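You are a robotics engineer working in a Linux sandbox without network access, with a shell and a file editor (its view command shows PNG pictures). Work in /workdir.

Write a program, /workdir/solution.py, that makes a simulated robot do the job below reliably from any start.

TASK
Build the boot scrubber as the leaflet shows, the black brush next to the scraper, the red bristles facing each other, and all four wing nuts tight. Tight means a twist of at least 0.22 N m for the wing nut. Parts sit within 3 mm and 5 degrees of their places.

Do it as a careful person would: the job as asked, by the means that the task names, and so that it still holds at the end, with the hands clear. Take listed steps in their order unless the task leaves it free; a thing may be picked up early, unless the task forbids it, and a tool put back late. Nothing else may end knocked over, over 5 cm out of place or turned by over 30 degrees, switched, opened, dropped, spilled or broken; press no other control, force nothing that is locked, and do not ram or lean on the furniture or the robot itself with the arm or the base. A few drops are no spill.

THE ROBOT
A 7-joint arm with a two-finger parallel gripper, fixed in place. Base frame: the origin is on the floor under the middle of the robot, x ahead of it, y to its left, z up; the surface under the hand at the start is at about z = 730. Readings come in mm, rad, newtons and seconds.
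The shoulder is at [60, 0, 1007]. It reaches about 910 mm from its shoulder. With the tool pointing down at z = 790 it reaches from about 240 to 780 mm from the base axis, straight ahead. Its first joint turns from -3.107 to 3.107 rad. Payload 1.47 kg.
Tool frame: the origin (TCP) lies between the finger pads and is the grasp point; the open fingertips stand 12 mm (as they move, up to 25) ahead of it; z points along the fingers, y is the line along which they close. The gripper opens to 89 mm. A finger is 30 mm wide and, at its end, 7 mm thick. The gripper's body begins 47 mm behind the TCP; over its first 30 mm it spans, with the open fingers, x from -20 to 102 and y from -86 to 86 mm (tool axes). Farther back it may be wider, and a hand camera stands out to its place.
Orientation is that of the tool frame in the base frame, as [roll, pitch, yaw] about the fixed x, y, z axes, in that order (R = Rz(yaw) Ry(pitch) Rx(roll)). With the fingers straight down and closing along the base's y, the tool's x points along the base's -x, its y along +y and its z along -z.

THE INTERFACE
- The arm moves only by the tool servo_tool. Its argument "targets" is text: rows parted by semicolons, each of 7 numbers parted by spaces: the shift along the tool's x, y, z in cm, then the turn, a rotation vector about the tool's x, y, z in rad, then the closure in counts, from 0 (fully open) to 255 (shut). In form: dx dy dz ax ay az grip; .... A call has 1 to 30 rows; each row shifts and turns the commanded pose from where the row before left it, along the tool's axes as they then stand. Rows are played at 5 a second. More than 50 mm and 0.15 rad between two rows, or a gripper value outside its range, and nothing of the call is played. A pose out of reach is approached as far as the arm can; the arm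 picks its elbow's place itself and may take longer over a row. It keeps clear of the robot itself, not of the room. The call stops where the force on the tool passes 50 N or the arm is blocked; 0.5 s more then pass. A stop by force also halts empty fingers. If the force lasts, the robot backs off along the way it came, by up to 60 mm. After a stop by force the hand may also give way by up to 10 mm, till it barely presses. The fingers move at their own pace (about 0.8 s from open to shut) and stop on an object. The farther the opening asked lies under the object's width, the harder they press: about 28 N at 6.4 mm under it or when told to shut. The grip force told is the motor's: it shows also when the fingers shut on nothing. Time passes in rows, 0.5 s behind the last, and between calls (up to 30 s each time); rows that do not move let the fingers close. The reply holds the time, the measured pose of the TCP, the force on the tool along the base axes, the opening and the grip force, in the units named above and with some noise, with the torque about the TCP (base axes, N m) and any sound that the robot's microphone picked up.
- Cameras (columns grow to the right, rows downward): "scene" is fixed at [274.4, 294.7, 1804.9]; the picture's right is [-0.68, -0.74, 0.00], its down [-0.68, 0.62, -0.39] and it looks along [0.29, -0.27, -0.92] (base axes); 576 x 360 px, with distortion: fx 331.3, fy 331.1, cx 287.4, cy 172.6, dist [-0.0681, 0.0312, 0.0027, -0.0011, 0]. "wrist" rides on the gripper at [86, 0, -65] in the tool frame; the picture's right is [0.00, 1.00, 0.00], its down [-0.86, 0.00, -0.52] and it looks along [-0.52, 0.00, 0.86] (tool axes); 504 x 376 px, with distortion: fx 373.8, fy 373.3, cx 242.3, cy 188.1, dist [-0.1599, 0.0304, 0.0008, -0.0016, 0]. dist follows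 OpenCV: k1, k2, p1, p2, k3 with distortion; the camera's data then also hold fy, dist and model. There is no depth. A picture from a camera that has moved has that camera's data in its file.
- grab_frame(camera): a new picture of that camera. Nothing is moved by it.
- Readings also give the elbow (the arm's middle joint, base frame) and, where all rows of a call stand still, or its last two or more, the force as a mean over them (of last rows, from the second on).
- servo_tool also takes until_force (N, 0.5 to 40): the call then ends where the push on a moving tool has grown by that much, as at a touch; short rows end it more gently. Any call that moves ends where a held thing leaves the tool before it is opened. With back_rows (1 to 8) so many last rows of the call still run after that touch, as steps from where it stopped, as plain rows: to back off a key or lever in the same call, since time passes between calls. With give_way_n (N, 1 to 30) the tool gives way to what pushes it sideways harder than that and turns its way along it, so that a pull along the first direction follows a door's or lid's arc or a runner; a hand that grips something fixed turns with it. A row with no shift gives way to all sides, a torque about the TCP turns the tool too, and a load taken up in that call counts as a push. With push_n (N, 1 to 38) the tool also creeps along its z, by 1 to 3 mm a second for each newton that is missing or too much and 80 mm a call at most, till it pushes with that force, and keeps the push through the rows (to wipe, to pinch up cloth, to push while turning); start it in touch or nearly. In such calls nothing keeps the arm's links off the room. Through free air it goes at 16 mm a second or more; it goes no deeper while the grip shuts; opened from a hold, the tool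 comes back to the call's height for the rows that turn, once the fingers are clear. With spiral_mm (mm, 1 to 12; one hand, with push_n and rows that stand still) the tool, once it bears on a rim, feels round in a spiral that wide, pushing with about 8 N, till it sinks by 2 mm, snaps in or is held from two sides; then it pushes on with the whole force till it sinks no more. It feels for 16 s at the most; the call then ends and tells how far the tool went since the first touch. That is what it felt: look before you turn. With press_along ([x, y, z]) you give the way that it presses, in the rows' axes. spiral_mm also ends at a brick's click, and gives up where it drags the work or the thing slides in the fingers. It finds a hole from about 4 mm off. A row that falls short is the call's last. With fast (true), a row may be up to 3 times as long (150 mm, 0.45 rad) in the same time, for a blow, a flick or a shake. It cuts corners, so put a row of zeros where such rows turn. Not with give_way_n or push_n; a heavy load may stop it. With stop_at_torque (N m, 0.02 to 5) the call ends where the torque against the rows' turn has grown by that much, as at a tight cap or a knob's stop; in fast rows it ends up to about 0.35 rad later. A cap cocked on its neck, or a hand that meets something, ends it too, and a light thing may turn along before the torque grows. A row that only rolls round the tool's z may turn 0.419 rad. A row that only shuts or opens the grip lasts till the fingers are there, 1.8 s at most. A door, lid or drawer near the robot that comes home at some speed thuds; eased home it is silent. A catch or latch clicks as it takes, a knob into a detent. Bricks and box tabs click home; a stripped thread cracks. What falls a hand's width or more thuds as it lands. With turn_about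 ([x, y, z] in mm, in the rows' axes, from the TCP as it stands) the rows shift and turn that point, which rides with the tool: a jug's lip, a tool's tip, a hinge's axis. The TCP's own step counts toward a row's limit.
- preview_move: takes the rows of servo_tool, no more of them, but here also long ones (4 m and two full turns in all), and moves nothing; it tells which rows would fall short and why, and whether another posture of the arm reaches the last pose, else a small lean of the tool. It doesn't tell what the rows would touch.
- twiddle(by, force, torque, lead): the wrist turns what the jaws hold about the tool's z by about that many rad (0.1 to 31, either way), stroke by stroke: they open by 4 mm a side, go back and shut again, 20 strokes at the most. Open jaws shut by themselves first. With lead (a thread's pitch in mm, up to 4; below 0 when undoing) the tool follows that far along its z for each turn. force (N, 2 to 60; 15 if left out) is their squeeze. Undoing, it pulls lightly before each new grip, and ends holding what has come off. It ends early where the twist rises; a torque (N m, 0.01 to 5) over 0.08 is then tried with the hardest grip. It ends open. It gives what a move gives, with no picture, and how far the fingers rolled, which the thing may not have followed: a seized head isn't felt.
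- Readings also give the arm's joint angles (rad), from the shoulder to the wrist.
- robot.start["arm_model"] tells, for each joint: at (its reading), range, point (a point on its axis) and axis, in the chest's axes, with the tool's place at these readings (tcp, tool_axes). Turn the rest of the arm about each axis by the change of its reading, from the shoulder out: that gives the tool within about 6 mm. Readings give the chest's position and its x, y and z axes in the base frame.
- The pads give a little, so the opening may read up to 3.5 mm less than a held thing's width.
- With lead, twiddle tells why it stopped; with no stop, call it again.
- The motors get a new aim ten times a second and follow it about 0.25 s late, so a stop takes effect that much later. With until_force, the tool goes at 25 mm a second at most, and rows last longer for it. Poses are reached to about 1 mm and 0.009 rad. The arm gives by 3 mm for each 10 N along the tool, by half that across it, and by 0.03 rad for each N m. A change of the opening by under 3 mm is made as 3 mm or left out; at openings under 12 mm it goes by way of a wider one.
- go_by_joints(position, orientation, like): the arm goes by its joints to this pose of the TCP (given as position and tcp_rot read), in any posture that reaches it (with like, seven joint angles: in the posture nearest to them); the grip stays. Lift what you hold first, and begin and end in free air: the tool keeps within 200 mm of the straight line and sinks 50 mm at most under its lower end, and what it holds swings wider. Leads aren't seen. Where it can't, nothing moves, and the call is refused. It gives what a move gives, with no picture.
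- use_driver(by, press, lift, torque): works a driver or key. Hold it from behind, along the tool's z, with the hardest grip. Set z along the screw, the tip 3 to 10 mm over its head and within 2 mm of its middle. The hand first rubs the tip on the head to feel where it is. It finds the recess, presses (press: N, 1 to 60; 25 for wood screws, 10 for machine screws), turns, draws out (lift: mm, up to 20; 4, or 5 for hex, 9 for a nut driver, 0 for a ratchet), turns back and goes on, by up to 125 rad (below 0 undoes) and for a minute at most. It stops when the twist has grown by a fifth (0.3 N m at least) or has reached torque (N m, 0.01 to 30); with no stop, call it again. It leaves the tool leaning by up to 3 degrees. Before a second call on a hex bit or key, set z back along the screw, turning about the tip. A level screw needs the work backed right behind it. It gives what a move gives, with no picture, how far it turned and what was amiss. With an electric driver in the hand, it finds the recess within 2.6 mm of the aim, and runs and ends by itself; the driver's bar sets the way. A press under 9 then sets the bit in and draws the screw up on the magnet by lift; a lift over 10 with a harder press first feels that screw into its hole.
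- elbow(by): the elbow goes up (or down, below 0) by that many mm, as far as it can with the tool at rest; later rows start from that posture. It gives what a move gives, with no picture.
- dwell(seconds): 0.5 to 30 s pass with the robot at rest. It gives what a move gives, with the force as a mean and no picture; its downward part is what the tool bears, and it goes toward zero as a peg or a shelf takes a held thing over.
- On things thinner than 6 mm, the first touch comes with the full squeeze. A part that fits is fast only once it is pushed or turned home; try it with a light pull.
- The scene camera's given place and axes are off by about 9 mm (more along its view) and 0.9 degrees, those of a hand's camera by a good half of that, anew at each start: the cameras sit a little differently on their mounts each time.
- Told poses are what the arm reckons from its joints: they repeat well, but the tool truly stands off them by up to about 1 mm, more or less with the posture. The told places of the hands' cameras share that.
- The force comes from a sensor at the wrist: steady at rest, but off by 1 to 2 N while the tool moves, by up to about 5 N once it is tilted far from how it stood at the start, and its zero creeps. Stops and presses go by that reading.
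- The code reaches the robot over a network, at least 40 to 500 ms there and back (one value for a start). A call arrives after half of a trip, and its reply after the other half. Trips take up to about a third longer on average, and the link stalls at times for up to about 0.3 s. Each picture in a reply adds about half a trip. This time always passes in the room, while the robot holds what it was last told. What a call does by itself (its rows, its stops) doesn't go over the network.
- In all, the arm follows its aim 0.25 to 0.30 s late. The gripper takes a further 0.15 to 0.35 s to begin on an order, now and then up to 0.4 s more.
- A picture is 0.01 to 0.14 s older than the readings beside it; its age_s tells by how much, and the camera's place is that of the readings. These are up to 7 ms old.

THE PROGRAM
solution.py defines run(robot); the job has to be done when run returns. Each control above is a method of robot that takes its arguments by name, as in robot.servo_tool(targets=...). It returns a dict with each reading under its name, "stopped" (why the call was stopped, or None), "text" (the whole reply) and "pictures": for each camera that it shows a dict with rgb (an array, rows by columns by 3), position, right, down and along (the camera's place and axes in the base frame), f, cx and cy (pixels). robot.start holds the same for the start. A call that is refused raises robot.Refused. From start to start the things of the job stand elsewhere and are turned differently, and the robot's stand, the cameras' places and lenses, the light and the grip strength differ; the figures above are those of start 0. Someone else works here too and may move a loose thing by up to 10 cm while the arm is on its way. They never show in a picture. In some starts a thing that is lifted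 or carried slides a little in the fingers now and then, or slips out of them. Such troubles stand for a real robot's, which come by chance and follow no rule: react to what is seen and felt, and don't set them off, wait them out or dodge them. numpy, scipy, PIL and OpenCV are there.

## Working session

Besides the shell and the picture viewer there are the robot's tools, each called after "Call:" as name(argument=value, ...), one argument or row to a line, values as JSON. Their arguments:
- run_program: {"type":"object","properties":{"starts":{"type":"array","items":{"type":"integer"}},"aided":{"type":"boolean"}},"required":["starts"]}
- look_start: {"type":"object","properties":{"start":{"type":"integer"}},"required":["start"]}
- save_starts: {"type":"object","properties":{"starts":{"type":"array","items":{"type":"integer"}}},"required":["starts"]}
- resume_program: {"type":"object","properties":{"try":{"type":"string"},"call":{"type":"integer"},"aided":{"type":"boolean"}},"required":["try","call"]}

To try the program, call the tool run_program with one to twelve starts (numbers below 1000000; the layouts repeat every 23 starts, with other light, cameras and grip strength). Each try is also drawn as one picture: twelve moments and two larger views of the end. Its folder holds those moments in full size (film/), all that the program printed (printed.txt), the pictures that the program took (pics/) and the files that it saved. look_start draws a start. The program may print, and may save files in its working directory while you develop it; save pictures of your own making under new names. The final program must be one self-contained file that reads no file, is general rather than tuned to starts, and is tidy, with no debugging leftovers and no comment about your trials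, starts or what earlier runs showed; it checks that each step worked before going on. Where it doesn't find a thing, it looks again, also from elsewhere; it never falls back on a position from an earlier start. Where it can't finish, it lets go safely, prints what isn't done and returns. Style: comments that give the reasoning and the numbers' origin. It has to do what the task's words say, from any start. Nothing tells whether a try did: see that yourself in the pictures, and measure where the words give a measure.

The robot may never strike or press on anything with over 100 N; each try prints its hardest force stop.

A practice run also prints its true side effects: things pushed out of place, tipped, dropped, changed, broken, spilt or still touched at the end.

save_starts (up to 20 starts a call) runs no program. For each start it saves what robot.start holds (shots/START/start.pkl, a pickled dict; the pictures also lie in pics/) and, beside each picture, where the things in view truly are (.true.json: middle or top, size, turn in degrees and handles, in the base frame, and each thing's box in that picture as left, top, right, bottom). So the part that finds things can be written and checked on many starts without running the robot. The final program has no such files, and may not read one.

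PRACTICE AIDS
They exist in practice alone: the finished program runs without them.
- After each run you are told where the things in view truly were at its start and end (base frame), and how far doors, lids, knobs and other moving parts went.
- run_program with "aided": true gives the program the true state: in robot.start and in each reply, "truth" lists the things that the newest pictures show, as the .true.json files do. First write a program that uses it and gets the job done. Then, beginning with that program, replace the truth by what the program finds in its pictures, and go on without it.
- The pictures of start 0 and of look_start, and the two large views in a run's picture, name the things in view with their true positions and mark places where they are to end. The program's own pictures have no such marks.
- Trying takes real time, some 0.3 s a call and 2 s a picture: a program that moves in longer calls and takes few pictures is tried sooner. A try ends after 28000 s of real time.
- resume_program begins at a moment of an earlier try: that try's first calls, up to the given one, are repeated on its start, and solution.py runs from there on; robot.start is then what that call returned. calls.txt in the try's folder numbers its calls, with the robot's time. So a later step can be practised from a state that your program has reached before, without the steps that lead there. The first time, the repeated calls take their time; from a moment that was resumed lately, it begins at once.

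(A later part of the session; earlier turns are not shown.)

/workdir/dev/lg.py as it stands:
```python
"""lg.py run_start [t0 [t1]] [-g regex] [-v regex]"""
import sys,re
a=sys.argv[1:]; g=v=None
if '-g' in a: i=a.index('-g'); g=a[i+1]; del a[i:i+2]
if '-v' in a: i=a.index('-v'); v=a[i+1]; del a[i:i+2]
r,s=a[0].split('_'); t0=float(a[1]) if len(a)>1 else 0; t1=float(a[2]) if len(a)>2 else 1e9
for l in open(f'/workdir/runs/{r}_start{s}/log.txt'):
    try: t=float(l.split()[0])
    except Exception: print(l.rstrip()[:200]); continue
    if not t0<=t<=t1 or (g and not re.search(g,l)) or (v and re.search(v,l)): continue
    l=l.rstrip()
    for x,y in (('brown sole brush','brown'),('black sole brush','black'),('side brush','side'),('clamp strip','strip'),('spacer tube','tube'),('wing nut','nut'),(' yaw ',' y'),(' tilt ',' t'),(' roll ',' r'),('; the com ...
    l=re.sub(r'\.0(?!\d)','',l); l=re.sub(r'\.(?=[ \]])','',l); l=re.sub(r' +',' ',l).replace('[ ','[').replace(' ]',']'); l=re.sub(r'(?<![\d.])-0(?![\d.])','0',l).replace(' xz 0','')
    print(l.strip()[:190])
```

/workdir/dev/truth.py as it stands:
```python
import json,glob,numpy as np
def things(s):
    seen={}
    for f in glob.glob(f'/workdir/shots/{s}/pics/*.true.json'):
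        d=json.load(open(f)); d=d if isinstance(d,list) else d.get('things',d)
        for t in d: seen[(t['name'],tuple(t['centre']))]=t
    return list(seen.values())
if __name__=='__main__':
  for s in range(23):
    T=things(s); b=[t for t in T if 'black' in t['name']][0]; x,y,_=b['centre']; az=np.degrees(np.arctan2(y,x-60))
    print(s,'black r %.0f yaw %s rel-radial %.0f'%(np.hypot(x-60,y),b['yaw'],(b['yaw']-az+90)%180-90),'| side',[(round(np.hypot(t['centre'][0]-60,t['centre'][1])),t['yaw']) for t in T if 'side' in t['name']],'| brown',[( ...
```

```bash
cd /workdir/dev; cat p4_scene.py
```

```text
# ----------------------------------------------------------------------------------------
# Finding things
# ----------------------------------------------------------------------------------------
CELL = 2.0    # mm a cell, in the maps that are searched from above
FLAT, LOOSE = np.array([10, 10, 0.3, 0.2, 0.2, 10]), np.array([10, 10, 6, 12, 12, 15])
GRIPPED = np.array([0.6, 0.15, 0.25, 0.15, 0.3, 0.15])    # in the tool's axes: the pads leave little free
ROUGH_PLATE_HEIGHT = 748.0    # the table is at about 730, the board is 11 thick and the plate stands 7 high
# A true fit's contrast is mostly 0.7 to 1, a false one's under 0.6; what was found once is believed more readily.
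CONVINCING, STILL_THERE = 0.68, 0.5
COMPASS = np.array([X, -X, Y, -Y])


def colour_balance(view):
    """Channel gains that give the board, the largest warm surface in view, its usual colour."""
    colours = view.raw[::4, ::4].reshape(-1, 3) + 1
    colours = colours[colours.mean(1) > 0.6 * np.median(colours)]
    warmth = colours[:, 0] / colours[:, 1]
    warm = colours[warmth > np.mean(np.percentile(warmth, (10, 80)))]
    return np.array([150, 122, 89]) / np.median(warm, 0)


def uncovered(view, bodies, margin=5):
    """A mask of the pixels that none of the bodies covers."""
    mask = np.ones(view.raw.shape[:2], np.uint8)
    for solid, T in bodies:
        points = carry(T, np.vstack([solid.corners, solid.points[::4]]))
        points = points[(points - view.eye) @ view.camera[:3, 2] > 15]
        if len(points):
            cv2.fillConvexPoly(mask, cv2.convexHull(view.project(points).clip(-3000, 3000).astype(np.int32)), 0)
    return cv2.erode(mask, np.ones((2 * margin + 1,) * 2)).astype(np.float32)


def evidence(view, material, mask, points):
    """The material's score at points in space, and whether they can be seen at all."""
    pixels = view.project(points)
    ahead = (points - view.eye) @ view.camera[:3, 2] > 20
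    return view.sample(view.score[material], pixels), view.sample(mask, pixels) * view.within(pixels) * ahead


def patches(view, material, mask, size, frame, bounds, cell=CELL, least=0.3):
    """Strength and pose (best first) of the rectangles of a material that show in the plane z = 0 of `frame`."""
    xs, ys = (np.arange(low, high, cell) for low, high in bounds)
    if min(len(xs), len(ys)) < 10:
        return []
    grid = np.stack(np.meshgrid(xs, ys, [0.0]), -1)[:, :, 0]
    score, seen = (np.float32(a) for a in evidence(view, material, mask, carry(frame, grid)))
    if (score * seen).sum() * cell ** 2 < 0.3 * size[0] * size[1]:
        return []
    if material == "brass":
        score = cv2.morphologyEx(score, cv2.MORPH_CLOSE, np.ones((5, 5)))    # fills a nut's bore
    half = int((np.hypot(*size) / 2 + 8) / cell) + 1
    u, v = np.meshgrid(*[np.arange(-half, half + 1) * cell] * 2)
    best, best_yaw = np.full(score.shape, -1.0), np.zeros(score.shape)
    for yaw in np.arange(0, 180, 30 if size[0] < 50 else 5 if size[1] > 10 else 3):
        c, s = np.cos(np.radians(yaw)), np.sin(np.radians(yaw))
        out = np.maximum(abs(u * c + v * s) - size[0] / 2, abs(v * c - u * s) - size[1] / 2)
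        inside, around = np.float32(out <= 0), np.float32((out > 4) & (out < 8 + cell))
        response = (cv2.filter2D((score + np.minimum(score, 1) - 1) * seen, -1, inside / inside.sum(), borderType=cv2.BORDER_CONSTANT)
                    - cv2.filter2D(score * seen, -1, around / around.sum(), borderType=cv2.BORDER_CONSTANT))
        best_yaw[response > best] = yaw
        best = np.maximum(best, response)
    found = []
    while best.max() > least and len(found) < 8:
        peak = np.unravel_index(best.argmax(), best.shape)
        place = pose(grid[peak]) @ turn(Z, best_yaw[peak])
        found.append((best[peak], frame @ place))
        local = abs(carry(inverse(place), grid))
        best[(local[..., 0] < 0.8 * size[0]) & (local[..., 1] < max(size[1], 14))] = -1
    return found


class Scene:
    """What is known of the base and the parts."""

    def __init__(self, base):
        self.base, self.board, self.parts, self.last_seen = base, base, [], {}

    def ground(self, points):
        """The height of the plate, board or table under each point."""
        on_plate = (abs(carry(inverse(self.base), points)[..., :2]) < (115, 118)).all(-1)
        x, y, _ = carry(inverse(self.board), points).T
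        on_board = (BOARD_X[0] < x) & (x < BOARD_X[1]) & (BOARD_Y[0] < y) & (y < BOARD_Y[1])
        return self.board[2, 3] + np.where(on_plate, 0, np.where(on_board, BOARD_TOP, TABLE_TOP))

    def loose(self, kind):
        return [part for part in self.parts if part.kind is kind and not part.built_in]

    def slack_nuts(self):
        return [part for part in self.parts if part.kind is NUT and part.built_in and not part.tight]

    def missing(self, kind):
        return kind.count - sum(part.kind is kind for part in self.parts)

    def standing(self, but=None):
        return ([(solid, self.base) for solid in BASE_POSTS] + [(solid, self.board) for solid in BOARD_POSTS]
                + [body for part in self.parts if part is not but for body in part.bodies])

    def blockers(self, kind, T, views, but=None):
        """For each view, what may hide a part of this kind near pose T."""
        return [in_the_way(view, carry(T, kind.middle), kind.radius + 15,
                           self.standing(but) + finger_bodies(view.tool, view.opening)) for view in views]

    def mask(self, view, but=None):
        others = [body for part in self.parts if part is not but for body in part.bodies]
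        return uncovered(view, others + finger_bodies(view.tool, view.opening))

    def silhouette_guesses(self, kind, spot, views, but):
        """The poses of a small part whose shadows best cover its colour near `spot`, in all views."""
        cell, side, slack = 1.5, 30, 9
        steps = (np.arange(side + 2 * slack) - slack - side // 2 + 0.5) * cell
        turned = np.array([rest[:3, :3] for rest in kind.rests])
        total, sights = 0, []
        for view in views:
            sight = unit(spot - view.eye)
            across = unit(np.cross(sight, X))
            axes = np.array([across, np.cross(sight, across)])
            plane = spot + steps[:, None, None] * axes[0] + steps[None, :, None] * axes[1]
            score, seen = evidence(view, kind.features[0].material, self.mask(view, but), plane)
            low, high = np.percentile(score * seen, (30, 97))
            votes = np.clip(2 * (score - low) / max(high - low, 0.7) - 1, -1, 1) * seen
            windows = np.lib.stride_tricks.sliding_window_view(np.float32(votes), (side, side))
            index = ((axes @ turned) @ kind.filling.T / cell + side // 2).astype(int).clip(0, side - 1)
            shadows = np.zeros((len(turned), side * side), np.float32)
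            np.put_along_axis(shadows, index[:, 0] * side + index[:, 1], 1, 1)
            gain = shadows @ windows.reshape(-1, side * side).T
            total = total + gain.max(1)
            if seen.mean() > 0.4:
                sights.append((axes, (np.array(np.divmod(gain.argmax(1), 2 * slack + 1)).T - slack) * cell))
        guesses = []
        for k in {0, *np.argsort(-total)[:8 if kind is NUT else 3]}:    # upright is always worth a try
            # It lies on each line of sight, and (with a fifth of the weight) touches the ground.
            height = self.ground(spot) - ((kind.corners - kind.middle) @ turned[k][2]).min() - spot[2]
            offset = np.linalg.lstsq(np.vstack([axes for axes, _ in sights] + [0.2 * Z]),
                                     np.concatenate([found[k] for _, found in sights] + [[0.2 * height]]), rcond=None)[0]
            guesses.append(pose(spot + offset, turned[k]) @ pose(-kind.middle))
        return guesses

    def settled(self, kind, T, lever):
        """The pose in which a long part lies lowest across a step, with its weight acting `lever` off its middle."""
        (x0, y0, _), (x1, y1, _) = kind.solids[0].corners[[0, -1]]
        underside = np.array([(x, y, 0) for x in np.linspace(x0, x1, 25) for y in np.linspace(y0, y1, 40)])
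        for _ in range(4):
            points, middle = carry(T, underside), carry(T, kind.solids[0].middle)
            rise, dx, dy = linprog([1, *lever[:2]], -np.c_[np.ones(len(points)), (points - middle)[:, :2]],
                                   points[:, 2] - self.ground(points), bounds=[(None, None), (-0.3, 0.3), (-0.3, 0.3)]).x
            T = pose(middle + rise * Z, rotation_of((dy, -dx, 0))) @ pose(-middle) @ T
        return T

    def resting_poses(self, kind, T):
        """The ways in which a part seen near pose T can truly rest: level, or leaning on the board's edge."""
        axis = T[:3, 2]
        if kind is NUT and axis[2] < 0.96:
            return []
        level = unit(axis * (1, 1, 0)) if kind is TUBE and abs(axis[2]) < 0.7 else Z * np.sign(axis[2])
        T = pose(carry(T, kind.middle), rotation_of(swing(axis, level)) @ T[:3, :3]) @ pose(-kind.middle)
        corners, middle = carry(T, kind.corners), carry(T, kind.middle)
        floors = set(self.ground(middle + 6 * COMPASS)) | ({self.board[2, 3] + SUPPORT_TOP} if kind is STRIP else set())
        poses = [shift(z=floor - corners[:, 2].min()) @ T for floor in floors]
        if kind in (BROWN, BLACK, SIDE, STRIP) and np.ptp(self.ground(corners)) > 0:
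            for leaning in [self.settled(kind, poses[0], 5 * way) for way in COMPASS]:
                if all(np.abs(leaning - other)[2, :3].max() > 0.03 for other in poses):
                    poses.append(leaning)
        return poses

    def clearance(self, kind, T):
        """How far a pose floats over the ground; below 0 if it is sunk into it."""
        corners = carry(T, kind.corners)
        return (corners[:, 2] - np.min([self.ground(corners + 2 * way) for way in COMPASS], 0)).min()

    def grounded(self, kind, T, eye):
        """One view hardly tells distance: the pose slid along the line of sight till it touches the ground."""
        sight = unit(carry(T, kind.middle) - eye)
        for _ in range(3):
            T = pose(-sight * self.clearance(kind, T) / sight[2]) @ T
        return T

    def best_fit(self, kind, guesses, views, but=None):
        """The pose that explains the views best, and its contrast. A true resting pose counts as the likelier."""
        blockers = self.blockers(kind, guesses[0], views, but)

        def rated(T, spread, reaches):
            T = fit(kind.features, T, views, blockers, spread, pose(carry(T, kind.features[0].solids[0].middle)), reaches)
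            value, length = contrast(kind.features, T, views, blockers)
            return value * min(1, length / (3.5 * kind.radius)), T

        def best(ratings):
            return sorted(ratings, key=lambda rating: -rating[0])

        if kind.small:
            rough = best(rated(T, LOOSE if kind is NUT else FLAT, (4, 2)) for T in guesses)
            free = best(rated(T, LOOSE, (2, 1, 0.6)) for _, T in rough[:3 if kind is NUT else 1])[0]
            landed = self.grounded(kind, free[1], views[0].eye)
            resting = best(rated(T, FLAT, (3, 1.5, 0.6)) for T in self.resting_poses(kind, landed) or [landed])[0]
            enough = free[0] - 0.04 if self.clearance(kind, free[1]) > -1.5 else 0
        else:
            resting = best(rated(T, FLAT, (10, 5, 2)) for T in guesses)[0]
            for _ in range(3):    # where it leans, its place and its lean depend on each other
                poses = self.resting_poses(kind, resting[1])
                resting = best(rated(T, FLAT, (6, 3, 1.5, 0.6)) for T in poses)[0]
                if len(poses) == 1:
                    break
            free = rated(resting[1], LOOSE, (10, 6, 4, 2, 1))
            enough = min(free[0] - 0.12, 0.6)
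        value, T = resting if resting[0] >= enough else free
        return T, value

    def follow_base(self, views):
        """The base stands loose on the board. If it has been shifted, what is built in has gone with it."""
        built = [part for part in self.parts if part.built_in]

        def rated(T):
            load = [(solid, T @ inverse(self.base) @ part.T) for part in built for solid in part.kind.solids]
            blockers = [load + finger_bodies(view.tool, view.opening) for view in views]
            T = fit([PLATE_OUTLINE], T, views, blockers, FLAT * (2, 2, 0.1, 0.1, 0.1, 1), T, (20, 10, 5, 2, 1, 0.6))
            return contrast([PLATE_OUTLINE], T, views, blockers)[0], T

        others = [placed(T, (*T[:2, 3], self.base[2, 3])) for T in plates_in(views[0])[:2]]
        value, T = max(map(rated, [self.base] + others), key=lambda rating: rating[0])
        self.base_rating = value, step_between(self.base, T)  #DEV
        if value > STILL_THERE and np.linalg.norm(carry(T, PLATE.corners) - carry(self.base, PLATE.corners), axis=1).max() > 1:
            for part in built:
                part.T = T @ inverse(self.base) @ part.T
            self.base = T

    def follow_nut(self, nut, views):
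        """Measure how high on its stud a nut is, and how it is turned. False if it is not there."""
        blockers = self.blockers(NUT, nut.T, views, nut)
        guesses = [pose((*nut.T[:2, 3], self.base[2, 3] + z)) @ turn(Z, yaw)
                   for z in np.linspace(NUT_SEAT, THREAD_START, 4) for yaw in range(0, 180, 15)]
        guesses.sort(key=lambda T: -contrast(NUT.features, T, views, blockers)[0])
        fits = [fit(NUT.features, T, views, blockers, np.array([0.3, 0.3, 3, 0.2, 0.2, 15]), T, (3, 1.5, 0.6)) for T in guesses[:4]]
        value, T = max(((contrast(NUT.features, T, views, blockers)[0], T) for T in fits), key=lambda rating: rating[0])
        nut.T, nut.value = placed(turn(Z, heading(T)), (*nut.T[:2, 3], max(T[2, 3], self.base[2, 3] + NUT_SEAT))), value
        return value > STILL_THERE

    def confirm(self, part, views):
        """Measure a known part anew; False if it is no longer there."""
        kind = part.kind
        guesses = self.silhouette_guesses(kind, part.middle, views, part) if kind.small else []
        T, value = self.best_fit(kind, guesses + [part.T], views, part)
        # It may have been moved between the pictures, so the last one must not speak against it.
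        newest, length = contrast(kind.features, T, views[-1:], self.blockers(kind, T, views[-1:], part))
        part.value = np.round([value, newest], 2).tolist()  #DEV
        if value < STILL_THERE or newest < 0.25 and length > 2 * kind.radius:
            return False
        part.T = T
        return True

    def showing(self, point, views, but=None):
        """The (at most three) nearest of the views that show a point."""
        clear = [view for view in views if view.within(view.project(point), 12) and not hidden(
            view, point[None], in_the_way(view, point, 0, self.standing(but) + finger_bodies(view.tool, view.opening)), 0.95)]
        return sorted(clear, key=lambda view: np.linalg.norm(view.eye - point))[:3]

    def forget_what_has_gone(self, views):
        for part in [part for part in self.parts if not part.built_in]:
            kind, seen_in = part.kind, self.showing(part.middle, views, part)
            value, length = contrast(kind.features, part.T, seen_in, self.blockers(kind, part.T, seen_in, part))
            if length > 3 * kind.radius and value < STILL_THERE and not self.confirm(part, seen_in):
                self.forget(part)

    def forget(self, part):
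        self.parts.remove(part)
        self.last_seen[part.kind] = part.middle

    def seeds(self, kind, view):
        """Where the view has patches of the kind's colour, with their strengths."""
        length, width, height = kind.patch
        frame = self.board @ shift(z=BOARD_TOP + height - (5 if kind.small else 0))
        seen = carry(inverse(frame), view.at_height(view.size * np.array([(0, 0), (1, 0), (0, 1), (1, 1)]), frame[2, 3]))
        bounds = np.clip([seen.min(0)[:2], seen.max(0)[:2]], (-380, -620), (260, 620)).T
        found = patches(view, kind.features[0].material, self.mask(view), (length, width), frame, bounds)
        for _, seed in found:
            seed[:3, 3] = view.at_height(view.project(seed[:3, 3]), self.ground(seed[:3, 3]) + height)[0]
        return [(strength, seed, view) for strength, seed in found]

    def search(self, views, least=CONVINCING):
        """Add the parts that the views show and that are not known yet."""
        for kind in filter(self.missing, KINDS):
            for _, seed, view in sorted((s for view in views for s in self.seeds(kind, view)), key=lambda s: -s[0])[:24]:
                spot = seed[:3, 3]
                if not self.missing(kind) or self.occupied(spot):
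                    continue
                seen_in = self.showing(spot, views) or [view]
                guesses = (self.silhouette_guesses(kind, spot, seen_in, None) if kind.small else
                           [seed @ shift(z=-kind.patch[2]) @ rest for rest in kind.rests])
                T, value = self.best_fit(kind, guesses, seen_in)
                if value > least and not self.occupied(carry(T, kind.middle)):
                    self.parts.append(Part(kind, T))
                    self.parts[-1].value = value  #DEV

    def occupied(self, point):
        return any(solid.gap(carry(inverse(T), [point]))[0] < 5
                   for solid, T in [b for part in self.parts for b in part.bodies] + [(LEAFLET, self.board)])


def plates_in(view):
    """Where the green plate may be, best first. The kit is laid out with the scraper's end towards the robot."""
    frame = shift(z=ROUGH_PLATE_HEIGHT)
    seen = view.at_height(view.size * np.array([(0, 0), (1, 0), (0, 1), (1, 1)]), ROUGH_PLATE_HEIGHT)[:, :2]
    found = patches(view, "green", uncovered(view, finger_bodies(view.tool, view.opening)), (234, 234), frame,
                    np.array([seen.min(0), seen.max(0)]).T, cell=4.0, least=0.4)
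    return [placed(turn(Z, (heading(T) + 45) % 90 - 45), T[:3, 3]) for _, T in found]


def calibrate(views, base):
    """The camera's place on the gripper and the base's pose, from the outlines of the fingers and the plate."""
    spread = np.r_[5, 5, 5, np.radians([1, 1, 1]), 15, 15, 8, np.radians([0.1, 0.1, 5])]
    step = np.zeros(12)

    def base_for(x):
        for view in views:
            view.mount = nudged(STATED_MOUNT, x[:6])
        return nudged(base, x[6:])

    for reach in (12, 8, 4, 2, 1, 0.6, 0.6):
        T = base_for(step)
        plates = [Edges(view, PLATE_OUTLINE, T, finger_bodies(view.tool, view.opening), 1.5 * reach) for view in views]
        fingers = [(Edges(view, FINGER_FRONTS[side], frame, finger_bodies(view.tool, view.opening)[1 - side::2], reach), frame)
                   for view in views for side, frame in enumerate(finger_frames(view.tool, view.opening))]

        def misfit(x):
            moved = base_for(x)
            return np.concatenate([0.6 * e.misfit(moved) for e in plates] + [e.misfit(frame) for e, frame in fingers])

        step = robust_steps(misfit, step, spread)
    base = base_for(step)
    return views[0].mount, base


def pose_in_hand(kind, held, view):
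    """A held part's pose in the tool frame, measured anew; None if it is not as expected, and no slide explains that."""
    fingers, pads = [finger_bodies(view.tool, view.opening)], shift(z=fingertip(view.opening) - 5)

    def rated(guess, spread, reaches):
        T = fit(kind.features_in_hand, view.tool @ guess, [view], fingers, spread, view.tool @ pads, reaches)
        return (*contrast(kind.features_in_hand[:1], T, [view], fingers), inverse(view.tool) @ T)

    value, length, T = rated(held, GRIPPED, (3, 2, 1, 0.6))
    view.rating = value, length  #DEV
    if length < 12:    # too little of it shows to tell anything
        return held
    if value > STILL_THERE:
        return T
    # Its weight draws it down the pads, and may pivot it on them.
    down = view.tool[:3, :3].T @ -Z * (1, 0, 1)
    slid = [pose(way * down) @ pads @ turn(Y, pitch) @ inverse(pads) @ held for way in (0, 3, 6, 10) for pitch in (0, -8, 8, -20, 20)]
    ratings = [rated(guess, GRIPPED * (1.5, 1, 6, 1, 15, 1), (5, 3, 1.5, 0.6)) for guess in slid]
    value, _, T = max(ratings, key=lambda rating: rating[0] * min(1, rating[1] / (0.7 * length)))
    view.rating += value,  #DEV
    return T if value > CONVINCING else None
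```

```bash
cd /workdir/dev; for s in 2 4 7 10 13 15 16; do echo "== $s"; python3 lg.py 018_$s -g 'TROUBLE|SOUND|touch at|firmer|spiral|astray|NOT TIGHT|DOUBT|not confirmed|too high|^[0-9.]+ end' | cut -c1-170; done
```

```text
== 2
152.3 in hand 21 DOUBT [0 0 0] [0.5 72 0.64] w 40 black [624.6 42.2 880.5] y-90 t0 | [623 41 880] y90 t0
240.3 astray [2 0.8 2.7] [1.2 1.7 2.7] 16 {'until_force': 7} False
482 astray [1.6 2.2 1] [-0.1 0.7 0.2] 1 {} False
492.7 touch at -0.13 f [-0.4 -0.4 -1.5] t [5 -5 -1]
590.1 SOUND ['heard: thud']
592 TROUBLE a move was stopped (row 5: the held thing left the tool)
616.2 in hand 69 DOUBT [0 0 0] [0.25 80 0.34] w 14.8 nut [449.9 -18 869.2] y-6 t90 xz 17 | [445 -24 869] y25 t89
665.1 SOUND ['heard: thud']
666.7 TROUBLE a move was stopped (the held thing left the tool)
973.9 in hand 87 DOUBT [0 0 0] [0.22 34 0.25] w 3.6 nut [748.4 -49.2 871.7] y0 t0 | [747 -50 871] y180 t0
1101.4 TROUBLE the fingers closed to 0 mm
1138.2 in hand 94 DOUBT [0 0 0] [0.35 40 0.56] w 3.6 nut [746.1 132.4 871.8] y-120 t0 | [745 131 872] y60 t0
1261.9 TROUBLE the nut is not on its stud
  File "solution.py", line 1947, in run
    job.build()
    ~~~~~~~~~^^
  File "solution.py", line 1939, in build
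    self.carry_out(*STEPS[-1])
    ~~~~~~~~~~~~~~^^^^^^^^^^^^
  File "solution.py", line 1929, in carry_out
    self.persist(lambda: not self.empty(kind, seats) and not self.scene.slack_nuts(), lambda: self.attempt(kind, seats),
    ~~~~~~~~~~~~^^^^^^^^^^^^^^^^^^^^^^^^^^^^^^^^^^^^^^^^^^^^^^^^^^^^^^^^^^^^^^^^^^^^^^^^^^^^^^^^^^^^^^^^^^^^^^^^^^^^^^^^
                 ^^^^^^^^^^^^^^^^^^^^^^^^^^^^^^^^^^^^^^^^^^^^^^^^^^^^^^^^^^^
  File "solution.py", line 1921, in persist
    action()
    ~~~~~~^^
  File "solution.py", line 1929, in <lambda>
    self.persist(lambda: not self.empty(kind, seats) and not self.scene.slack_nuts(), lambda: self.attempt(kind, seats),
                                                                                              ~~~~~~~~~~~~^^^^^^^^^^^^^
  File "solution.py", line 1855, in attempt
    self.search_for(kind)
    ~~~~~~~~~~~~~~~^^^^^^
  File "solution.py", line 1565, in search_for
    raise GiveUp(f"no loose {kind.name} was found")
<run_path>.GiveUp: no loose wing nut was found

1425.2 end 2061.52
== 4
138.2 astray [0.7 -0.2 5.8] [-1.2 0.2 5.2] 1 {} False
143.1 TROUBLE it slipped in the fingers
145.4 TROUBLE in recover it slipped in the fingers
149.2 TROUBLE in recover it slipped in the fingers
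153 TROUBLE in recover it slipped in the fingers
559.9 touch at -0.99 f [-1.5 0 -0.3] t [2 10 -1]
824.2 not confirmed 66 nut [450.1 -228.4 741] y133 t0 [0.46 0.46] | [447 -228 740] y133 t0
824.2 TROUBLE it is not where it was
846.5 TROUBLE no clear way was found
877.5 SOUND ['heard: thud']
879.1 TROUBLE a move was stopped (the held thing left the tool)
880.2 astray [-3 -7.1 2.7] [0.7 0 0.4] 1 {} False
881.7 astray [-2.9 -7.1 2.7] [0.7 0 0.4] 1 {} False
934.1 in hand 77 DOUBT [0 0 0] [0.45 36 0.48] w 3.6 nut [618.8 -200.5 871.8] y-15 t0 | [618 -200 872] y165 t0
1069.9 in hand 80 DOUBT [0 0 0] [0.21 36 0.3] w 3.6 nut [750.2 -15.8 872] y0 t0 | [749 -16 872] y-180 t1
1076 touch at -0.72 f [-0.2 -0.5 0.4] t [3 6 0]
1078.5 firmer -6.62 f [-0.6 -0.7 0.4] stopped
1217.8 in hand 84 DOUBT [0 0 0] [0.49 38 0.43] w 3.6 nut [748.7 -198.2 871.4] y-15 t0 | [747 -198 871] y165 t0
1224.1 touch at -0.8 f [0.4 0 -0.5] t [0 6 -1]
1226.8 firmer -6.8 f [-0.7 0.2 2.8]
1408.1 end 2103.1
== 7
172.2 touch at -2.17 f [0 -0.3 -0.7] t [4 0 1]
174.5 firmer -5.47 f [-0.4 -0.3 0.3] stopped
196.8 in hand 23 DOUBT [0 0 0] [0.47 130 0.53] w 4 scraper [575.6 41.9 885.6] y90 t0 | [575 40 887] y-90 t0
262.7 touch at -0.85 f [-0.5 -0.2 0] t [1 2 1]
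265.2 firmer -8.55 f [0 -0.1 -0.3]
293 touch at -1.3 f [-0.2 -0.2 -0.1] t [1 -1 0]
295.4 firmer -8.8 f [0.1 -0.2 -0.1]
440.7 touch at -1.23 f [-0.8 -0.2 -0.2] t [4 7 1]
714.6 in hand 65 DOUBT [0 0 0] [0.21 36 0.48] w 3.5 nut [748.5 -48.2 872.3] y180 t0 | [747 -49 872] y180 t0
850.7 TROUBLE the fingers closed to 25 mm
870.5 TROUBLE the fingers closed to 11 mm
896.4 in hand 73 DOUBT [0 0 0] [0.26 128 0.43] w 19.5 nut [449.5 -157.6 869.8] y163 t90 xz 19 | [447 -157 870] y171 t88
971.3 touch at -1.2 f [0.2 -0.5 0.8] t [10 8 1]
973.5 firmer -7.1 f [-1.2 -0.6 0.7] stopped
1321.9 end 2050.65
1322.8 astray [-0.9 -0.3 -2.6] [0.3 -0.1 -0.1] 1 {} False
== 10
117.7 astray [1.2 -1.4 6.6] [-0.9 0.7 5.1] 1 {} False
122.1 TROUBLE it slipped in the fingers
124.5 TROUBLE in recover it slipped in the fingers
127.4 TROUBLE in recover it slipped in the fingers
130.3 TROUBLE in recover it slipped in the fingers
408.9 touch at -2.5 f [-0.6 0 -0.8] t [2 1 -1]
789.7 in hand 68 DOUBT [0 0 0] [0.3 22 0.35] w 3.7 nut [748.6 30.6 872.1] y0 t0 | [746 31 871] y180 t0
944.6 in hand 74 DOUBT [0 0 0] [0.15 28 0.23] w 3.7 nut [749.1 -150.5 872.9] y165 t0 | [747 -149 872] y165 t0
1112.1 end 1781.64
== 13
92.1 not confirmed 14 brown [705.5 -358.5 761] y90 t0 [0.59 0] | [646 -383 760] y-98 t0
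92.1 TROUBLE it is not where it was
485.3 touch at -1.04 f [-1.2 0.1 -0.3] t [-1 -9 0]
564.3 touch at -0.84 f [-0.4 0 -0.8] t [-1 -3 0]
948 not confirmed 74 nut [448.3 -238.5 741.4] y113 t0 [0.43 0.43] | [447 -241 740] y114 t0
948 TROUBLE it is not where it was
1043 in hand 85 DOUBT [0 0 0] [0.41 24 0.38] w 3.7 nut [749.2 33.7 872.8] y180 t0 | [750 33 872] y180 t0
1163.7 in hand 88 DOUBT [0 0 0] [0.14 28 0.14] w 3.7 nut [749.3 -149 872.1] y-15 t0 | [749 -149 872] y165 t0
1348.4 end 1873.21
== 15
384.1 touch at -0.56 f [0.1 -0.2 0.7] t [2 7 1]
420.3 touch at -0.88 f [-1.1 0.1 0] t [1 -1 -2]
475.7 not confirmed 50 nut [447.6 -137.6 740.9] y166 t0 [0.41 0.41] | [448 -142 740] y166 t0
475.7 TROUBLE it is not where it was
537.1 in hand 56 DOUBT [0 0 0] [0.39 36 0.44] w 3.5 nut [616.9 -149.9 871.4] y-15 t0 | [618 -151 871] y-15 t1
696.6 not confirmed 61 nut [448.3 -139.7 744.2] y168 t167 xz 12 [0.29 0.13] | [447 -140 740] y167 t0
696.6 TROUBLE it is not where it was
851 in hand 67 DOUBT [0 0 0] [0.06 34 0.08] w 3.5 nut [749 33 872.3] y0 t0 | [750 32 872] y-180 t0
857 touch at -0.7 f [-0.7 -0.6 1.5] t [14 -3 -1]
859 firmer -6.5 f [0.3 -0.4 1.2] stopped
986.6 in hand 70 DOUBT [0 0 0] [0.17 108 0.23] w 13.1 nut [447.3 -277.5 870] y-43 t88 xz 21 | [444 -282 869] y-82 t90
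1063.7 in hand 77 DOUBT [0 0 0] [0.06 36 0.12] w 3.5 nut [748.7 -149.2 872] y-15 t0 | [750 -150 872] y-15 t0
1248 end 1938.86
== 16
124.6 touch at 0.15 f [-0.1 -1 0.6] t [21 2 -1]
126.6 firmer -0.65 f [0.2 -1.1 1.2] stopped
133.7 spiral to [-0.5 -1.9 4] way 10.03 row 2: it sank and bears again or is held from two sides
572.6 in hand 56 DOUBT [0 0 0] [0.03 84 0.17] w 15.5 nut [446 -118.6 870.2] y18 t80 xz 23 | [442 -125 871] y-44 t101
594.2 TROUBLE the fingers closed to 0 mm
756 in hand 67 DOUBT [0 0 0] [0.06 34 0.21] w 3.5 nut [749.2 33.2 870.8] y0 t0 | [751 33 871] y0 t0
889.4 not confirmed 71 nut [446.2 -298.8 740.3] y109 t0 [0.41 0.41] | [445 -300 740] y109 t0
889.4 TROUBLE it is not where it was
942.2 in hand 91 DOUBT [0 0 0] [0.06 34 0.17] w 3.5 nut [747.4 -149.2 871.1] y165 t0 | [749 -150 872] y165 t0
1110.1 end 1654.09
```

```bash
cd /workdir/dev; cat harness.py; cat p3_parts.py
```

```text
# ---- development harness ----
import pickle, time, traceback
np.set_printoptions(precision=1, suppress=True, linewidth=200)
LOG = {'n': 0, 'f': None, 'arm': None, 't0': time.time()}
def log(*a):
    if LOG['f'] is None: LOG['f'] = open('log.txt', 'w')
    arm = LOG['arm']
    print('%6.1f' % (arm.clock if arm else 0), *[round(float(x), 2) if isinstance(x, (float, np.floating)) else x for x in a], file=LOG['f'], flush=True)
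def keep(view):
    LOG['n'] += 1; view.n = LOG['n']
    pickle.dump(dict(picture=LOG['pic'], opening=view.opening, mount=view.mount, balance=LOG['arm'].balance if LOG['arm'] else np.ones(3), truth=LOG['truth']), open('v%03d.pkl' % LOG['n'], 'wb'))
    view.truth = LOG['truth']
def note(view, parts, held=False):
    pickle.dump([(p.kind.name, p.T, held) for p in parts], open('n%03d.pkl' % view.n, 'wb'))
def desc(p):
    t = np.degrees(np.arccos(np.clip(p.T[2, 2], -1, 1)))
    return f"{p.kind.name} {p.middle.round(1)} yaw {heading(p.T):.0f} tilt {t:.0f} xz {np.degrees(np.arcsin(np.clip(p.T[2, 0], -1, 1))):.0f}"
def true_of(p, view):
    L = [t for t in (view.truth or []) if p.kind.name in t['name']]
    if not L: return ''
    t = min(L, key=lambda t: np.linalg.norm(t['centre'] - p.middle))
    return f"| true {t['centre']} yaw {t['yaw']} tilt {t['tilt']}"
def six(step): return np.r_[step[:3], np.degrees(step[3:])].round(1)
class Spy:
    def __init__(s, robot):
        s.robot = robot; s.start = robot.start; s.Refused = robot.Refused; s.n = 0
        if STATE:
            s.n = STATE['call']; s.start = dict(STATE['start']); s.start.update({k: v for k, v in STATE['last'].items()}); LOG['call'] = s.n
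        LOG['start'] = {k: v for k, v in s.start.items() if k not in ('pictures', 'truth')}; LOG['last'] = LOG['start']
    def __getattr__(s, name):
        def call(**k):
            r = getattr(s.robot, name)(**k)
            s.n += 1; LOG['call'] = s.n
            if name == 'grab_frame': LOG['pic'] = r['pictures'][k['camera']]; LOG['truth'] = r.get('truth')
            else:
                LOG['last'] = {a: r[a] for a in ('position', 'tcp_rot', 'joint angles', 'grip_width', 'wrist_force', 'wrist_torque', 'gripper_force', 'stopped', 'clock')}
                extra = [l for l in r['text'].split('\n') if l.split(':')[0] in ('sound', 'heard', 'the tool went since the first touch') or 'thud' in l or 'crack' in l]
                with open('trace.txt', 'a') as f:
                    print(s.n, r['clock'], name, k['targets'].count(';') + 1 if 'targets' in k else '', {a: b for a, b in k.items() if a not in ('targets', 'like', 'position', 'orientation')}, r['position'], 'f', r['wrist_force'], 't', r['wrist_torque'], 'w', r['grip_width'], r['gripper_force'], 'q', np.round(r['joint angles'], 2).tolist(), (r['stopped'] or '')[:70], extra, file=f)
                if extra and 'touch' not in extra[0]: log('SOUND', extra)
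            return r
        return call
def attitude(T): return 'yaw %.0f tilt %.0f roll %.0f' % (heading(T), np.degrees(np.arcsin(T[2, 0])), np.degrees(np.arcsin(T[2, 1])))
STATE = None
def checkpoint(job):
    a, S = job.arm, job.scene
    pickle.dump(dict(call=LOG['call'], n=LOG['n'], start=LOG['start'], last=LOG['last'], base=S.base, board=S.board, safe=job.safe_height,
                     parts=[dict(p.__dict__, kind=p.kind.name) for p in S.parts], arm={k: getattr(a, k) for k in ('mount', 'balance', 'offsets', 'closure', 'aim')}), open('s%03d.pkl' % LOG['call'], 'wb'))
def restore(job):
    if not STATE: return
    job.arm.__dict__.update(STATE['arm']); job.scene = Scene(STATE['base']); job.scene.board = STATE.get('board', STATE['base']); job.safe_height = STATE['safe']; LOG['n'] = STATE['n']
    for d in STATE['parts']:
        p = Part(None, None); p.__dict__.update(d); p.kind = next(k for k in KINDS if k.name == d['kind']); job.scene.parts.append(p)
    pickle.dump((job.arm.mount, job.arm.balance, job.scene.base), open('calibration.pkl', 'wb'))
def log_hand(job, view, held):
    H = job.held if held is None else held; p = Part(job.part.kind, view.tool @ H); note(view, [p], True)
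    d = six(np.r_[(H - job.held)[:3, 3], vector_of(H[:3, :3] @ job.held[:3, :3].T)])
    log('   in hand', view.n, 'DOUBT' * (held is None), d[[0, 2, 4]], np.array(view.rating).round(2).tolist(), 'w', job.arm.opening, desc(p), true_of(p, view))
# ----------------------------------------------------------------------------------------
# The kit. Sizes were measured in close pictures of the hand camera.
# ----------------------------------------------------------------------------------------
# An outline to look for: the union of `solids`, save where `masks` lie before or behind it.
# Bristles are ragged by `roughness` mm.
Feature = namedtuple("Feature", "material solids masks roughness", defaults=([], 0.0))

# The base's frame has its origin in the middle of the plate's top, x away from the scraper.
BOARD_TOP, TABLE_TOP, STUD_TOP, RIM_TOP, POST_TOP = -7.0, -18.0, 87.0, 10.0, 30.0
BOARD_X, BOARD_Y = (-180.0, 140.0), (-390.0, 390.0)
POCKETS_X, SLOT_X = (-50.0, 12.0, 74.0), -98.0
STUDS_X, STUDS_Y = (80.0, -56.0), (92.0, -92.0)
STUDS = [(x, y) for x in STUDS_X for y in STUDS_Y]
BRUSH_SEAT, STRIP_SEAT, NUT_SEAT = 36.0, 70.0, 73.0    # tube 36, side brush 34, strip 3
THREAD_START = 80.0    # a nut slides down its stud this far before the thread takes it
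SUPPORT_TOP = BOARD_TOP + 9

PLATE = Solid([p for x in (-102.8, 102.8) for y in (-105.8, 105.8) for z in (-5, 0) for p in ring(12.5, z, x, y, 16)], 4)
PLATE_OUTLINE = Feature("green", [PLATE])
BASE_POSTS = ([cylinder(4, (0, STUD_TOP), x, y, 6, 6) for x, y in STUDS]
              + [box((-105, -91), (58 * s, 76 * s), (0, POST_TOP), 6) for s in (-1, 1)])
BASE_FLATS = [box((-115, 115), (-118, 118), (-30, 0), 8)] + [box((x - 25, x + 25), (-65, 65), (0, RIM_TOP), 8) for x in POCKETS_X]
# The board's frame is that of the base in its place on it. It has bars for the strips, blocks for the
# scraper and pegs for the tubes, and the leaflet leans back behind its left half.
BOARD_POSTS = ([box((x - 4, x + 4), (151 * s, 193 * s), (BOARD_TOP, SUPPORT_TOP), 6) for x in (-20, 69) for s in (-1, 1)]
               + [box((-111, -90), (y - 7, y + 7), (BOARD_TOP, BOARD_TOP + 13), 6) for y in (-345, -255)]
               + [cylinder(3, (BOARD_TOP, BOARD_TOP + 10), -140, y, 6, 6) for y in (186, 242, 298, 354)])
LEAFLET = Solid([(x, y, z) for y in (90, 490) for x, z in ((140, TABLE_TOP), (400, TABLE_TOP), (400, 280), (330, 280))], 20)
BOARD_FLATS = [box(BOARD_X, BOARD_Y, (-30, BOARD_TOP), 8), LEAFLET]


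def rounded_block(length, width, height, radius):
    ways = unit(np.array([w for w in itertools.product((-1, 0, 1), repeat=3) if any(w)], float))
    core = itertools.product((radius - length / 2, length / 2 - radius), (radius - width / 2, width / 2 - radius),
                             (radius, height - radius))
    return Solid([corner + radius * way for corner in core for way in ways])


def tapered(lower, upper):
    return Solid([(sx * x, sy * y, z) for x, y, z in (lower, upper) for sx in (-1, 1) for sy in (-1, 1)])


def holes(material, radius, z):
    return Feature(material, [cylinder(radius, (z - 0.02, z), x, spacing=9) for x in (-68, 68)])


class Kind:
    """A sort of part. Its frame has the origin in the middle of its foot, x along it and z up as built in."""

    def __init__(self, name, count, solids, features, patch, rests, twins, in_hand=None):
        self.name, self.count, self.solids, self.features = name, count, solids, features
        # In the hand, bristles are too near to give a clean outline. The first feature is the one that always shows.
        self.features_in_hand = in_hand or features
        self.patch = patch    # length, width and height of the patch of colour that gives it away from above
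        self.rests = rests    # how it may lie, seen from the foot of that patch
        self.twins = twins    # the turns that leave it looking the same
        self.corners = np.vstack([s.corners for s in solids])
        self.middle = (self.corners.min(0) + self.corners.max(0)) / 2
        self.radius = np.linalg.norm(self.corners - self.middle, axis=1).max()
        self.small = self.radius < 30
        if self.small:
            grid = np.stack(np.meshgrid(*[np.arange(-21, 37, 1.2)] * 3), -1).reshape(-1, 3)
            self.filling = grid[np.min([s.gap(grid) for s in solids], 0) < 0] - self.middle


AS_IS, HALF_TURN = np.eye(4), turn(Z, 180)


def upside_down(axis, height):
    return shift(z=height) @ turn(axis, 180)


def sole_brush(black):
    block, tufts = rounded_block(120, 40, 15.5, 2), box((-53.5, 53.5), (-13.5, 13.5), (15.5, 29))
    strays = tapered((56, 17, 15.5), (61, 23, 39))
    solids, twins = [box((-60, 60), (-20, 20), (0, 38), 4)], [AS_IS, HALF_TURN]
    if black:
        features = [Feature("black", [block], [strays]), Feature("black", [block, tapered((54, 14, 15.5), (55, 15, 31))], [], 1.5)]
        return Kind("black sole brush", 1, solids, features, (120, 42, 18), [AS_IS], twins, features[:1])
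    return Kind("brown sole brush", 2, solids, [Feature("brown", [tufts], [], 1.5)], (109, 30, 24), [AS_IS], twins,
                [Feature("wood", [block], [strays])])


def scraper():
    top = [(-70, 50), (-50, 50), (-40, 44), (40, 44), (50, 50), (70, 50)]
    edge = [plate([a, b, (b[0], b[1] - 0.05), (a[0], a[1] - 0.05)], 4) for a, b in zip(top, top[1:])]
    edge.sort(key=lambda s: abs(s.middle[0]))
    return Kind("scraper", 1, [box((-70, 70), (-2, 2), (0, 47), 4)], [Feature("steel", edge)],
                (140, 5, 47), [AS_IS], [AS_IS, HALF_TURN])


def spacer_tube():
    body = cylinder(10, (0, 36))
    return Kind("spacer tube", 4, [body], [Feature("black", [body])], (22, 16, 14),
                [AS_IS] + [turn(Z, yaw) @ turn(X, 90) for yaw in range(0, 180, 12)], [AS_IS, upside_down(Y, 36)])


def side_brush():
    block, tufts = box((-92, 92), (-15, 15), (0, 34)), box((-82, 82), (15, 39.5), (4, 30))
    features = [Feature("red", [tufts], [block], 1.5), holes("shade", 4.75, 34)]
    return Kind("side brush", 2, [box((-92, 92), (-15, 15), (0, 34), 4), box((-82, 82), (15, 42), (3, 31), 4)], features,
                (162, 25, 24), [shift(y=-27), HALF_TURN @ shift(y=-27)], [AS_IS], [features[1], Feature("wood", [block])])


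def clamp_strip():
    body = box((-90, 90), (-14, 14), (0, 3))
    return Kind("clamp strip", 2, [body], [Feature("steel", [body]), holes("not steel", 4.55, 1.5)],
                (180, 28, 10), [shift(z=SUPPORT_TOP - BOARD_TOP), AS_IS], [AS_IS, HALF_TURN])


def wing_nut():
    wing = [(7, 1), (12.5, 4.3), (18.7, 11.7), (19.3, 17.5), (16, 20.7), (11.5, 19), (7, 10)]
    solids = [cylinder(8, (0, 9.6))] + [plate([(s * x, z) for x, z in wing], 2.8, 1.5) for s in (-1, 1)]
    # It comes to rest in many ways, so all are tried, about 22 degrees apart.
    rests = [turn(Z, yaw) @ turn(X, lean) @ turn(Z, roll) for lean in np.arange(0, 181, 22.5)
             for yaw in np.linspace(0, 360, max(1, round(16 * np.sin(np.radians(lean)))), endpoint=False)
             for roll in np.arange(0, 180, 22.5)]
    return Kind("wing nut", 4, solids, [Feature("brass", solids)], (16, 10, 9), rests, [AS_IS, HALF_TURN])


BROWN, BLACK = sole_brush(black=False), sole_brush(black=True)
SCRAPER, TUBE, SIDE, STRIP, NUT = scraper(), spacer_tube(), side_brush(), clamp_strip(), wing_nut()
KINDS = [SIDE, BROWN, BLACK, STRIP, SCRAPER, TUBE, NUT]
WING_TIPS = [(-19.3, 0, 15), (19.3, 0, 15)]
# From how high each kind of part is guided into its seat.
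ENTRY = {BROWN: RIM_TOP, BLACK: RIM_TOP, SCRAPER: POST_TOP, TUBE: STUD_TOP, SIDE: STUD_TOP, STRIP: STUD_TOP, NUT: STUD_TOP}


class Part:
    def __init__(self, kind, T):
        self.kind, self.T, self.tries = kind, T, 0
        self.built_in = self.tight = False

    @property
    def middle(self):
        return carry(self.T, self.kind.middle)

    @property
    def bodies(self):
        return [(solid, self.T) for solid in self.kind.solids]


# ----------------------------------------------------------------------------------------
# The gripper's shape, in the tool frame
# ----------------------------------------------------------------------------------------
def fingertip(opening):
    """How far the fingertips stand ahead of the TCP: they swing on links 55 mm long."""
    return 23.6 - 55 + np.sqrt(55 ** 2 - (opening / 2 - 8.9) ** 2)


PADS = [box((-13.85, 13.85), (0, 2 * s), (-42, -0.6), 1.5) for s in (-1, 1)]
BLADES = [box((-15, 15), (2 * s, 8.05 * s), (-46, 0), 1.5) for s in (-1, 1)]
KNUCKLES = [box((-14, 14), (8 * s, 14 * s), (-46, -15), 3) for s in (-1, 1)]
LINKS = [Solid([(x, s * y, z) for x in (-20, 20) for y, z in ((0, -36), (24, -36), (0, -75), (42, -75))], 5) for s in (-1, 1)]
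# The outer links' elbows stand out farthest; they were felt out against a built-in side brush.
ELBOWS = [Solid([(x, s * y, z) for x in (-13, 13) for y, z in ((20, -50), (31, -54), (50, -65), (55, -72), (55, -90), (20, -90))], 4)
          for s in (-1, 1)]
GRIPPER_BODY = [box((-20, 20), (-55, 55), (-77, -47), 10), box((20, 103), (-48, 48), (-110, -47), 10),
                box((-42, 42), (-55, 55), (-170, -77), 10)]


def finger_frames(tool, opening):
    return [tool @ shift(0, s * opening / 2, fingertip(opening)) for s in (-1, 1)]


def finger_bodies(tool, opening):
    frames = finger_frames(tool, opening)
    return [(pair[side], frames[side]) for pair in (PADS, BLADES, KNUCKLES, LINKS) for side in (0, 1)]


def skin(solid, spacing):
    """Points all over a solid's surface."""
    spans = zip(solid.corners.min(0), solid.corners.max(0))
    grid = np.array(list(itertools.product(*[np.linspace(a, b, int((b - a) / spacing) + 2) for a, b in spans])))
    return np.vstack([solid.corners, solid.points, grid[abs(solid.gap(grid) + spacing / 2) < spacing / 2 + 0.01]])


# The front 33 mm of each finger are what the camera's place is measured by.
FINGER_FRONTS = [Feature("dark", [box((-13.85, 13.85), (0, 2 * s), (-33, -0.6)), box((-15, 15), (2 * s, 8.05 * s), (-33, 0))],
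                         [box((-15, 15), (0, 8 * s), (-46, -33)), KNUCKLES[side], LINKS[side]]) for side, s in enumerate((-1, 1))]
```

```bash
cd /workdir/dev; cat dv.py | head -60; cat t_.py; cat build.py; ls ../runs/018_start8/ | grep '^s' | tr '\n' ' '
```

```text
import glob
for _f in sorted(glob.glob('/workdir/dev/p[1-9]_*.py')): exec(compile(open(_f).read(),_f,'exec'))
import pickle,glob,re
np.set_printoptions(precision=2,suppress=True,linewidth=200)
MT=pickle.load(open('/workdir/dev/mounts.pkl','rb'))
def ld(run,n):
    f=glob.glob(f'/workdir/runs/{run}*')[0] if '_' not in run else f'/workdir/runs/{run}'
    d=pickle.load(open(f'{f}/{n}.pkl','rb')); m,bal,B=MT[f[-7:]]; v=View(d['pictures']['wrist'],d['pose'][2],m,bal); v.d=d; v.B=B@shift(z=5); return v
def fingers(w):
    t=23.63-55+np.sqrt(55**2-(w/2-8.92)**2); h=w/2
    return [b for s in(-1,1) for b in (box((-13.8,13.8),(s*h,s*(h+2)),(t-.6,t-42)),box((-15,15),(s*(h+2),s*(h+8)),(t,t-46)),box((-13,13),(s*(h+8),s*(h+14)),(t-15,t-70)))]
def dimfit(items,shape,D,free,reaches=(8,5,3,2,2),prior=np.ones(6)*1e-2,spacing=1.5):
    """items: [pose, views]; shape(D)-> list of (material,[corner arrays])"""
    for reach in reaches:
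        C=[]
        for i,(T,V) in enumerate(items):
            for v in V:
                bl=[(f,v.tool) for f in fingers(v.opening)]
                for gi,(mat,cs) in enumerate(shape(D)):
                    sol=[Solid(c,spacing) for c in cs]; ids,P,N=outline(v,sol,T,bl)
                    if len(P)==0: continue
                    E,st=find_edges(v,mat,v.project(carry(T,P)),N,reach); k=st>(.12 if mat in('light','shade') else .35)
                    if k.sum()<3: continue
                    ids=ids[k]; n0=np.cumsum([0]+[len(q.corners) for q in sol])
                    C.append((i,v,gi,np.array([n0[a]+sol[a].ends[0][b] for a,b in ids]),np.array([n0[a]+sol[a].ends[1][b] for a,b in ids]),np.array([sol[a].ends[2][b] for a,b in ids]),N[k],E[k]))
        nf=len(free) if reach<=5 else 0; z0=np.r_[[D[k] for k in free[:nf]],np.zeros(6*len(items))]
        def res(z):
            S=[np.vstack(cs) for m,cs in shape(dict(D,**dict(zip(free,z[:nf]))))]; Ts=[nudged(it[0],z[nf+6*i:nf+6*i+6]*[1,1,1,.03,.03,.03]) for i,it in enumerate(items)]
            return np.concatenate([((v.project(carry(Ts[i],S[g][a]+f*(S[g][b]-S[g][a])))-E)*N).sum(1) for i,v,g,a,b,f,N,E in C]+[(z[:nf]-z0[:nf])*.3,z[nf:]*np.tile(prior,len(items))])
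        r=least_squares(res,z0,loss='cauchy',f_scale=reach/5,max_nfev=15); z=r.x; D.update(zip(free,z[:nf]))
        for i,it in enumerate(items): it[0]=nudged(it[0],z[nf+6*i:nf+6*i+6]*[1,1,1,.03,.03,.03])
    print({k:round(float(v),2) for k,v in D.items()},'med',np.median(abs(r.fun)))
    for T,V in items: print('  ',T[:3,3],'x',T[:3,0],'z',T[:3,2])
def crop(v,T,groups,size=300,r=None,gam=.7):
    pts=np.vstack([v.project(carry(T,s.corners)) for g in groups for s in g]); lo,hi=pts.min(0).clip(0,v.size),pts.max(0).clip(0,v.size); c=(lo+hi)/2; r=r or (hi-lo).max()/2+8; sc=size/2/r
    M=np.array([[sc,0,-sc*(c[0]-r)],[0,sc,-sc*(c[1]-r)]]); im=cv2.warpAffine(v.rgb,M,(size,size),flags=cv2.INTER_CUBIC); im=(255*(im.clip(0,255)/255.)**gam).astype(np.uint8)
    for g in groups:
        _,P,_=outline(v,g,T)
        if len(P):
            for u in v.project(carry(T,P))*sc+M[:,2]: cv2.circle(im,tuple(map(int,u*16)),14,(255,0,255),-1,cv2.LINE_AA,4)
    return im
def sheet(ims,nc=6):
    ims=list(ims)
    while len(ims)%nc: ims.append(ims[0]*0)
    cv2.imwrite('/workdir/pics/t.png',np.vstack([np.hstack(ims[i:i+nc]) for i in range(0,len(ims),nc)])[:,:,::-1])
def show(items,shape,D,size=300):
    G=[[Solid(c,1.5) for c in cs] for m,cs in shape(D)]
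    return [crop(v,T,G,size) for T,V in items for v in V]
def B3(xs,ys,zs): return np.array(list(itertools.product(xs,ys,zs)),float)
def CY(r,zs,x=0,y=0): return np.array([p for z in zs for p in ring(r,z,x,y)])
def ortho(v,T,xs,ys,z,s=10,grid=5,gam=.6,norm=True):
    """top view in frame T at height z; x to the right, y up"""
    gx=np.arange(xs[0],xs[1],1/s); gy=np.arange(ys[1],ys[0],-1/s); P=np.stack([*np.meshgrid(gx,gy),np.full((len(gy),len(gx)),float(z))],-1)
    u=np.float32(v.project(carry(T,P))); im=cv2.remap(v.rgb,u[...,0],u[...,1],cv2.INTER_CUBIC).clip(0,255)
    if norm: im=im*255/max(60,np.percentile(im,99))
    im=np.ascontiguousarray((255*(im.clip(0,255)/255)**gam).astype(np.uint8))
    for x in np.arange(np.ceil(xs[0]/grid)*grid,xs[1],grid):
        for y in np.arange(np.ceil(ys[0]/grid)*grid,ys[1],grid): cv2.circle(im,(int((x-xs[0])*s),int((ys[1]-y)*s)),1,(255,255,0),-1)
        if x%(2*grid)==0: cv2.putText(im,'%d'%x,(int((x-xs[0])*s)-8,10),0,.35,(255,0,0),1)
    for y in np.arange(np.ceil(ys[0]/grid/2)*grid*2,ys[1],grid*2): cv2.putText(im,'%d'%y,(0,int((ys[1]-y)*s)+3),0,.35,(255,0,0),1)
from dv import *
from truth import things
import time,sys
K=Kinematics(pickle.load(open('../shots/0/start.pkl','rb')))
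def ang(T): return 'yaw %.0f tilt %.0f roll %.0f'%(heading(T),np.degrees(np.arcsin(T[2,0])),np.degrees(np.arcsin(T[2,1])))
for s in map(int,sys.argv[1:]):
    T=things(s); y0=[t['centre'][1] for t in T if 'scraper' in t['name']][0]+300
    S=Scene(pose((673,y0+1,748.5))); S.parts=[Part(SCRAPER,S.base@shift(-100,-300,-7)@turn(Z,90))]+[Part(BROWN,S.base@x) for x in STEPS[0][1]]+[Part(STRIP,S.base@shift(25,y,2)) for y in (-172,172)]
    b=[t for t in T if 'black' in t['name']][0]; P=pose(np.array(b['centre'])+(-.5,1,.5))@turn(Z,b['yaw']+180)@shift(z=-19)
    R=S.resting_poses(BLACK,P); P=min(R,key=lambda r:abs(np.degrees(np.arccos(min(1,r[2,2])))-b['tilt'])+abs(carry(r,BLACK.middle)[2]-b['centre'][2]))
    p=Part(BLACK,P); S.parts.append(p)
    for k in range(3):
        t=time.time(); pl=Planner(S,K,p,pointing(0)).plan([S.base@STEPS[1][1][0]])
        if pl is None: print(s,'NO PLAN',desc(p)); break
        if isinstance(pl,Shove): print(s,desc(p)[16:-7],'SHOVE',ang(pl.tool),pl.tool[:3,3].round(),pl.way.round(),'%.1fs'%(time.time()-t)); p.T=pl.result
        else: print(s,desc(p)[16:-7],ang(pl.grasp.tool),round(pl.grasp.cost),pl.final); break
"""build.py final | dev [RUN CALL] [FILE]"""
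import sys,glob,re,base64
mode=sys.argv[1]; a=sys.argv[2:]
src='\n\n'.join(open(f).read().strip('\n')+'\n' for f in sorted(glob.glob('/workdir/dev/p[0-9]_*.py')))
if mode=='final':
    src='\n'.join(l for l in src.split('\n') if not l.rstrip().endswith('#DEV'))
else:
    src+=open('/workdir/dev/harness.py').read()
    if len(a)>=2:
        r,s=a[0].split('_'); src+="import base64\nSTATE = pickle.loads(base64.b64decode(%r))\n"%base64.b64encode(open(f'/workdir/runs/{r}_start{s}/s{int(a[1]):03d}.pkl','rb').read()); a=a[2:]
    if a: src+='\n'+open(a[0]).read()
compile(src,'solution','exec')
open('/workdir/solution.py','w').write(src); print(len(src.split('\n')),'lines')
s016.pkl s033.pkl s051.pkl s064.pkl s068.pkl s081.pkl s095.pkl s114.pkl s131.pkl s149.pkl s166.pkl s183.pkl s198.pkl s213.pkl s231.pkl s249.pkl s256.pkl s274.pkl s292.pkl s369.pkl s384.pkl s389.pkl s393.pkl s397.pkl s399.pkl s404.pkl s408.pkl s412.pkl s414.pkl s419.pkl s423.pkl s427.pkl s429.pkl s434.pkl s438.pkl s442.pkl solution.py 
```

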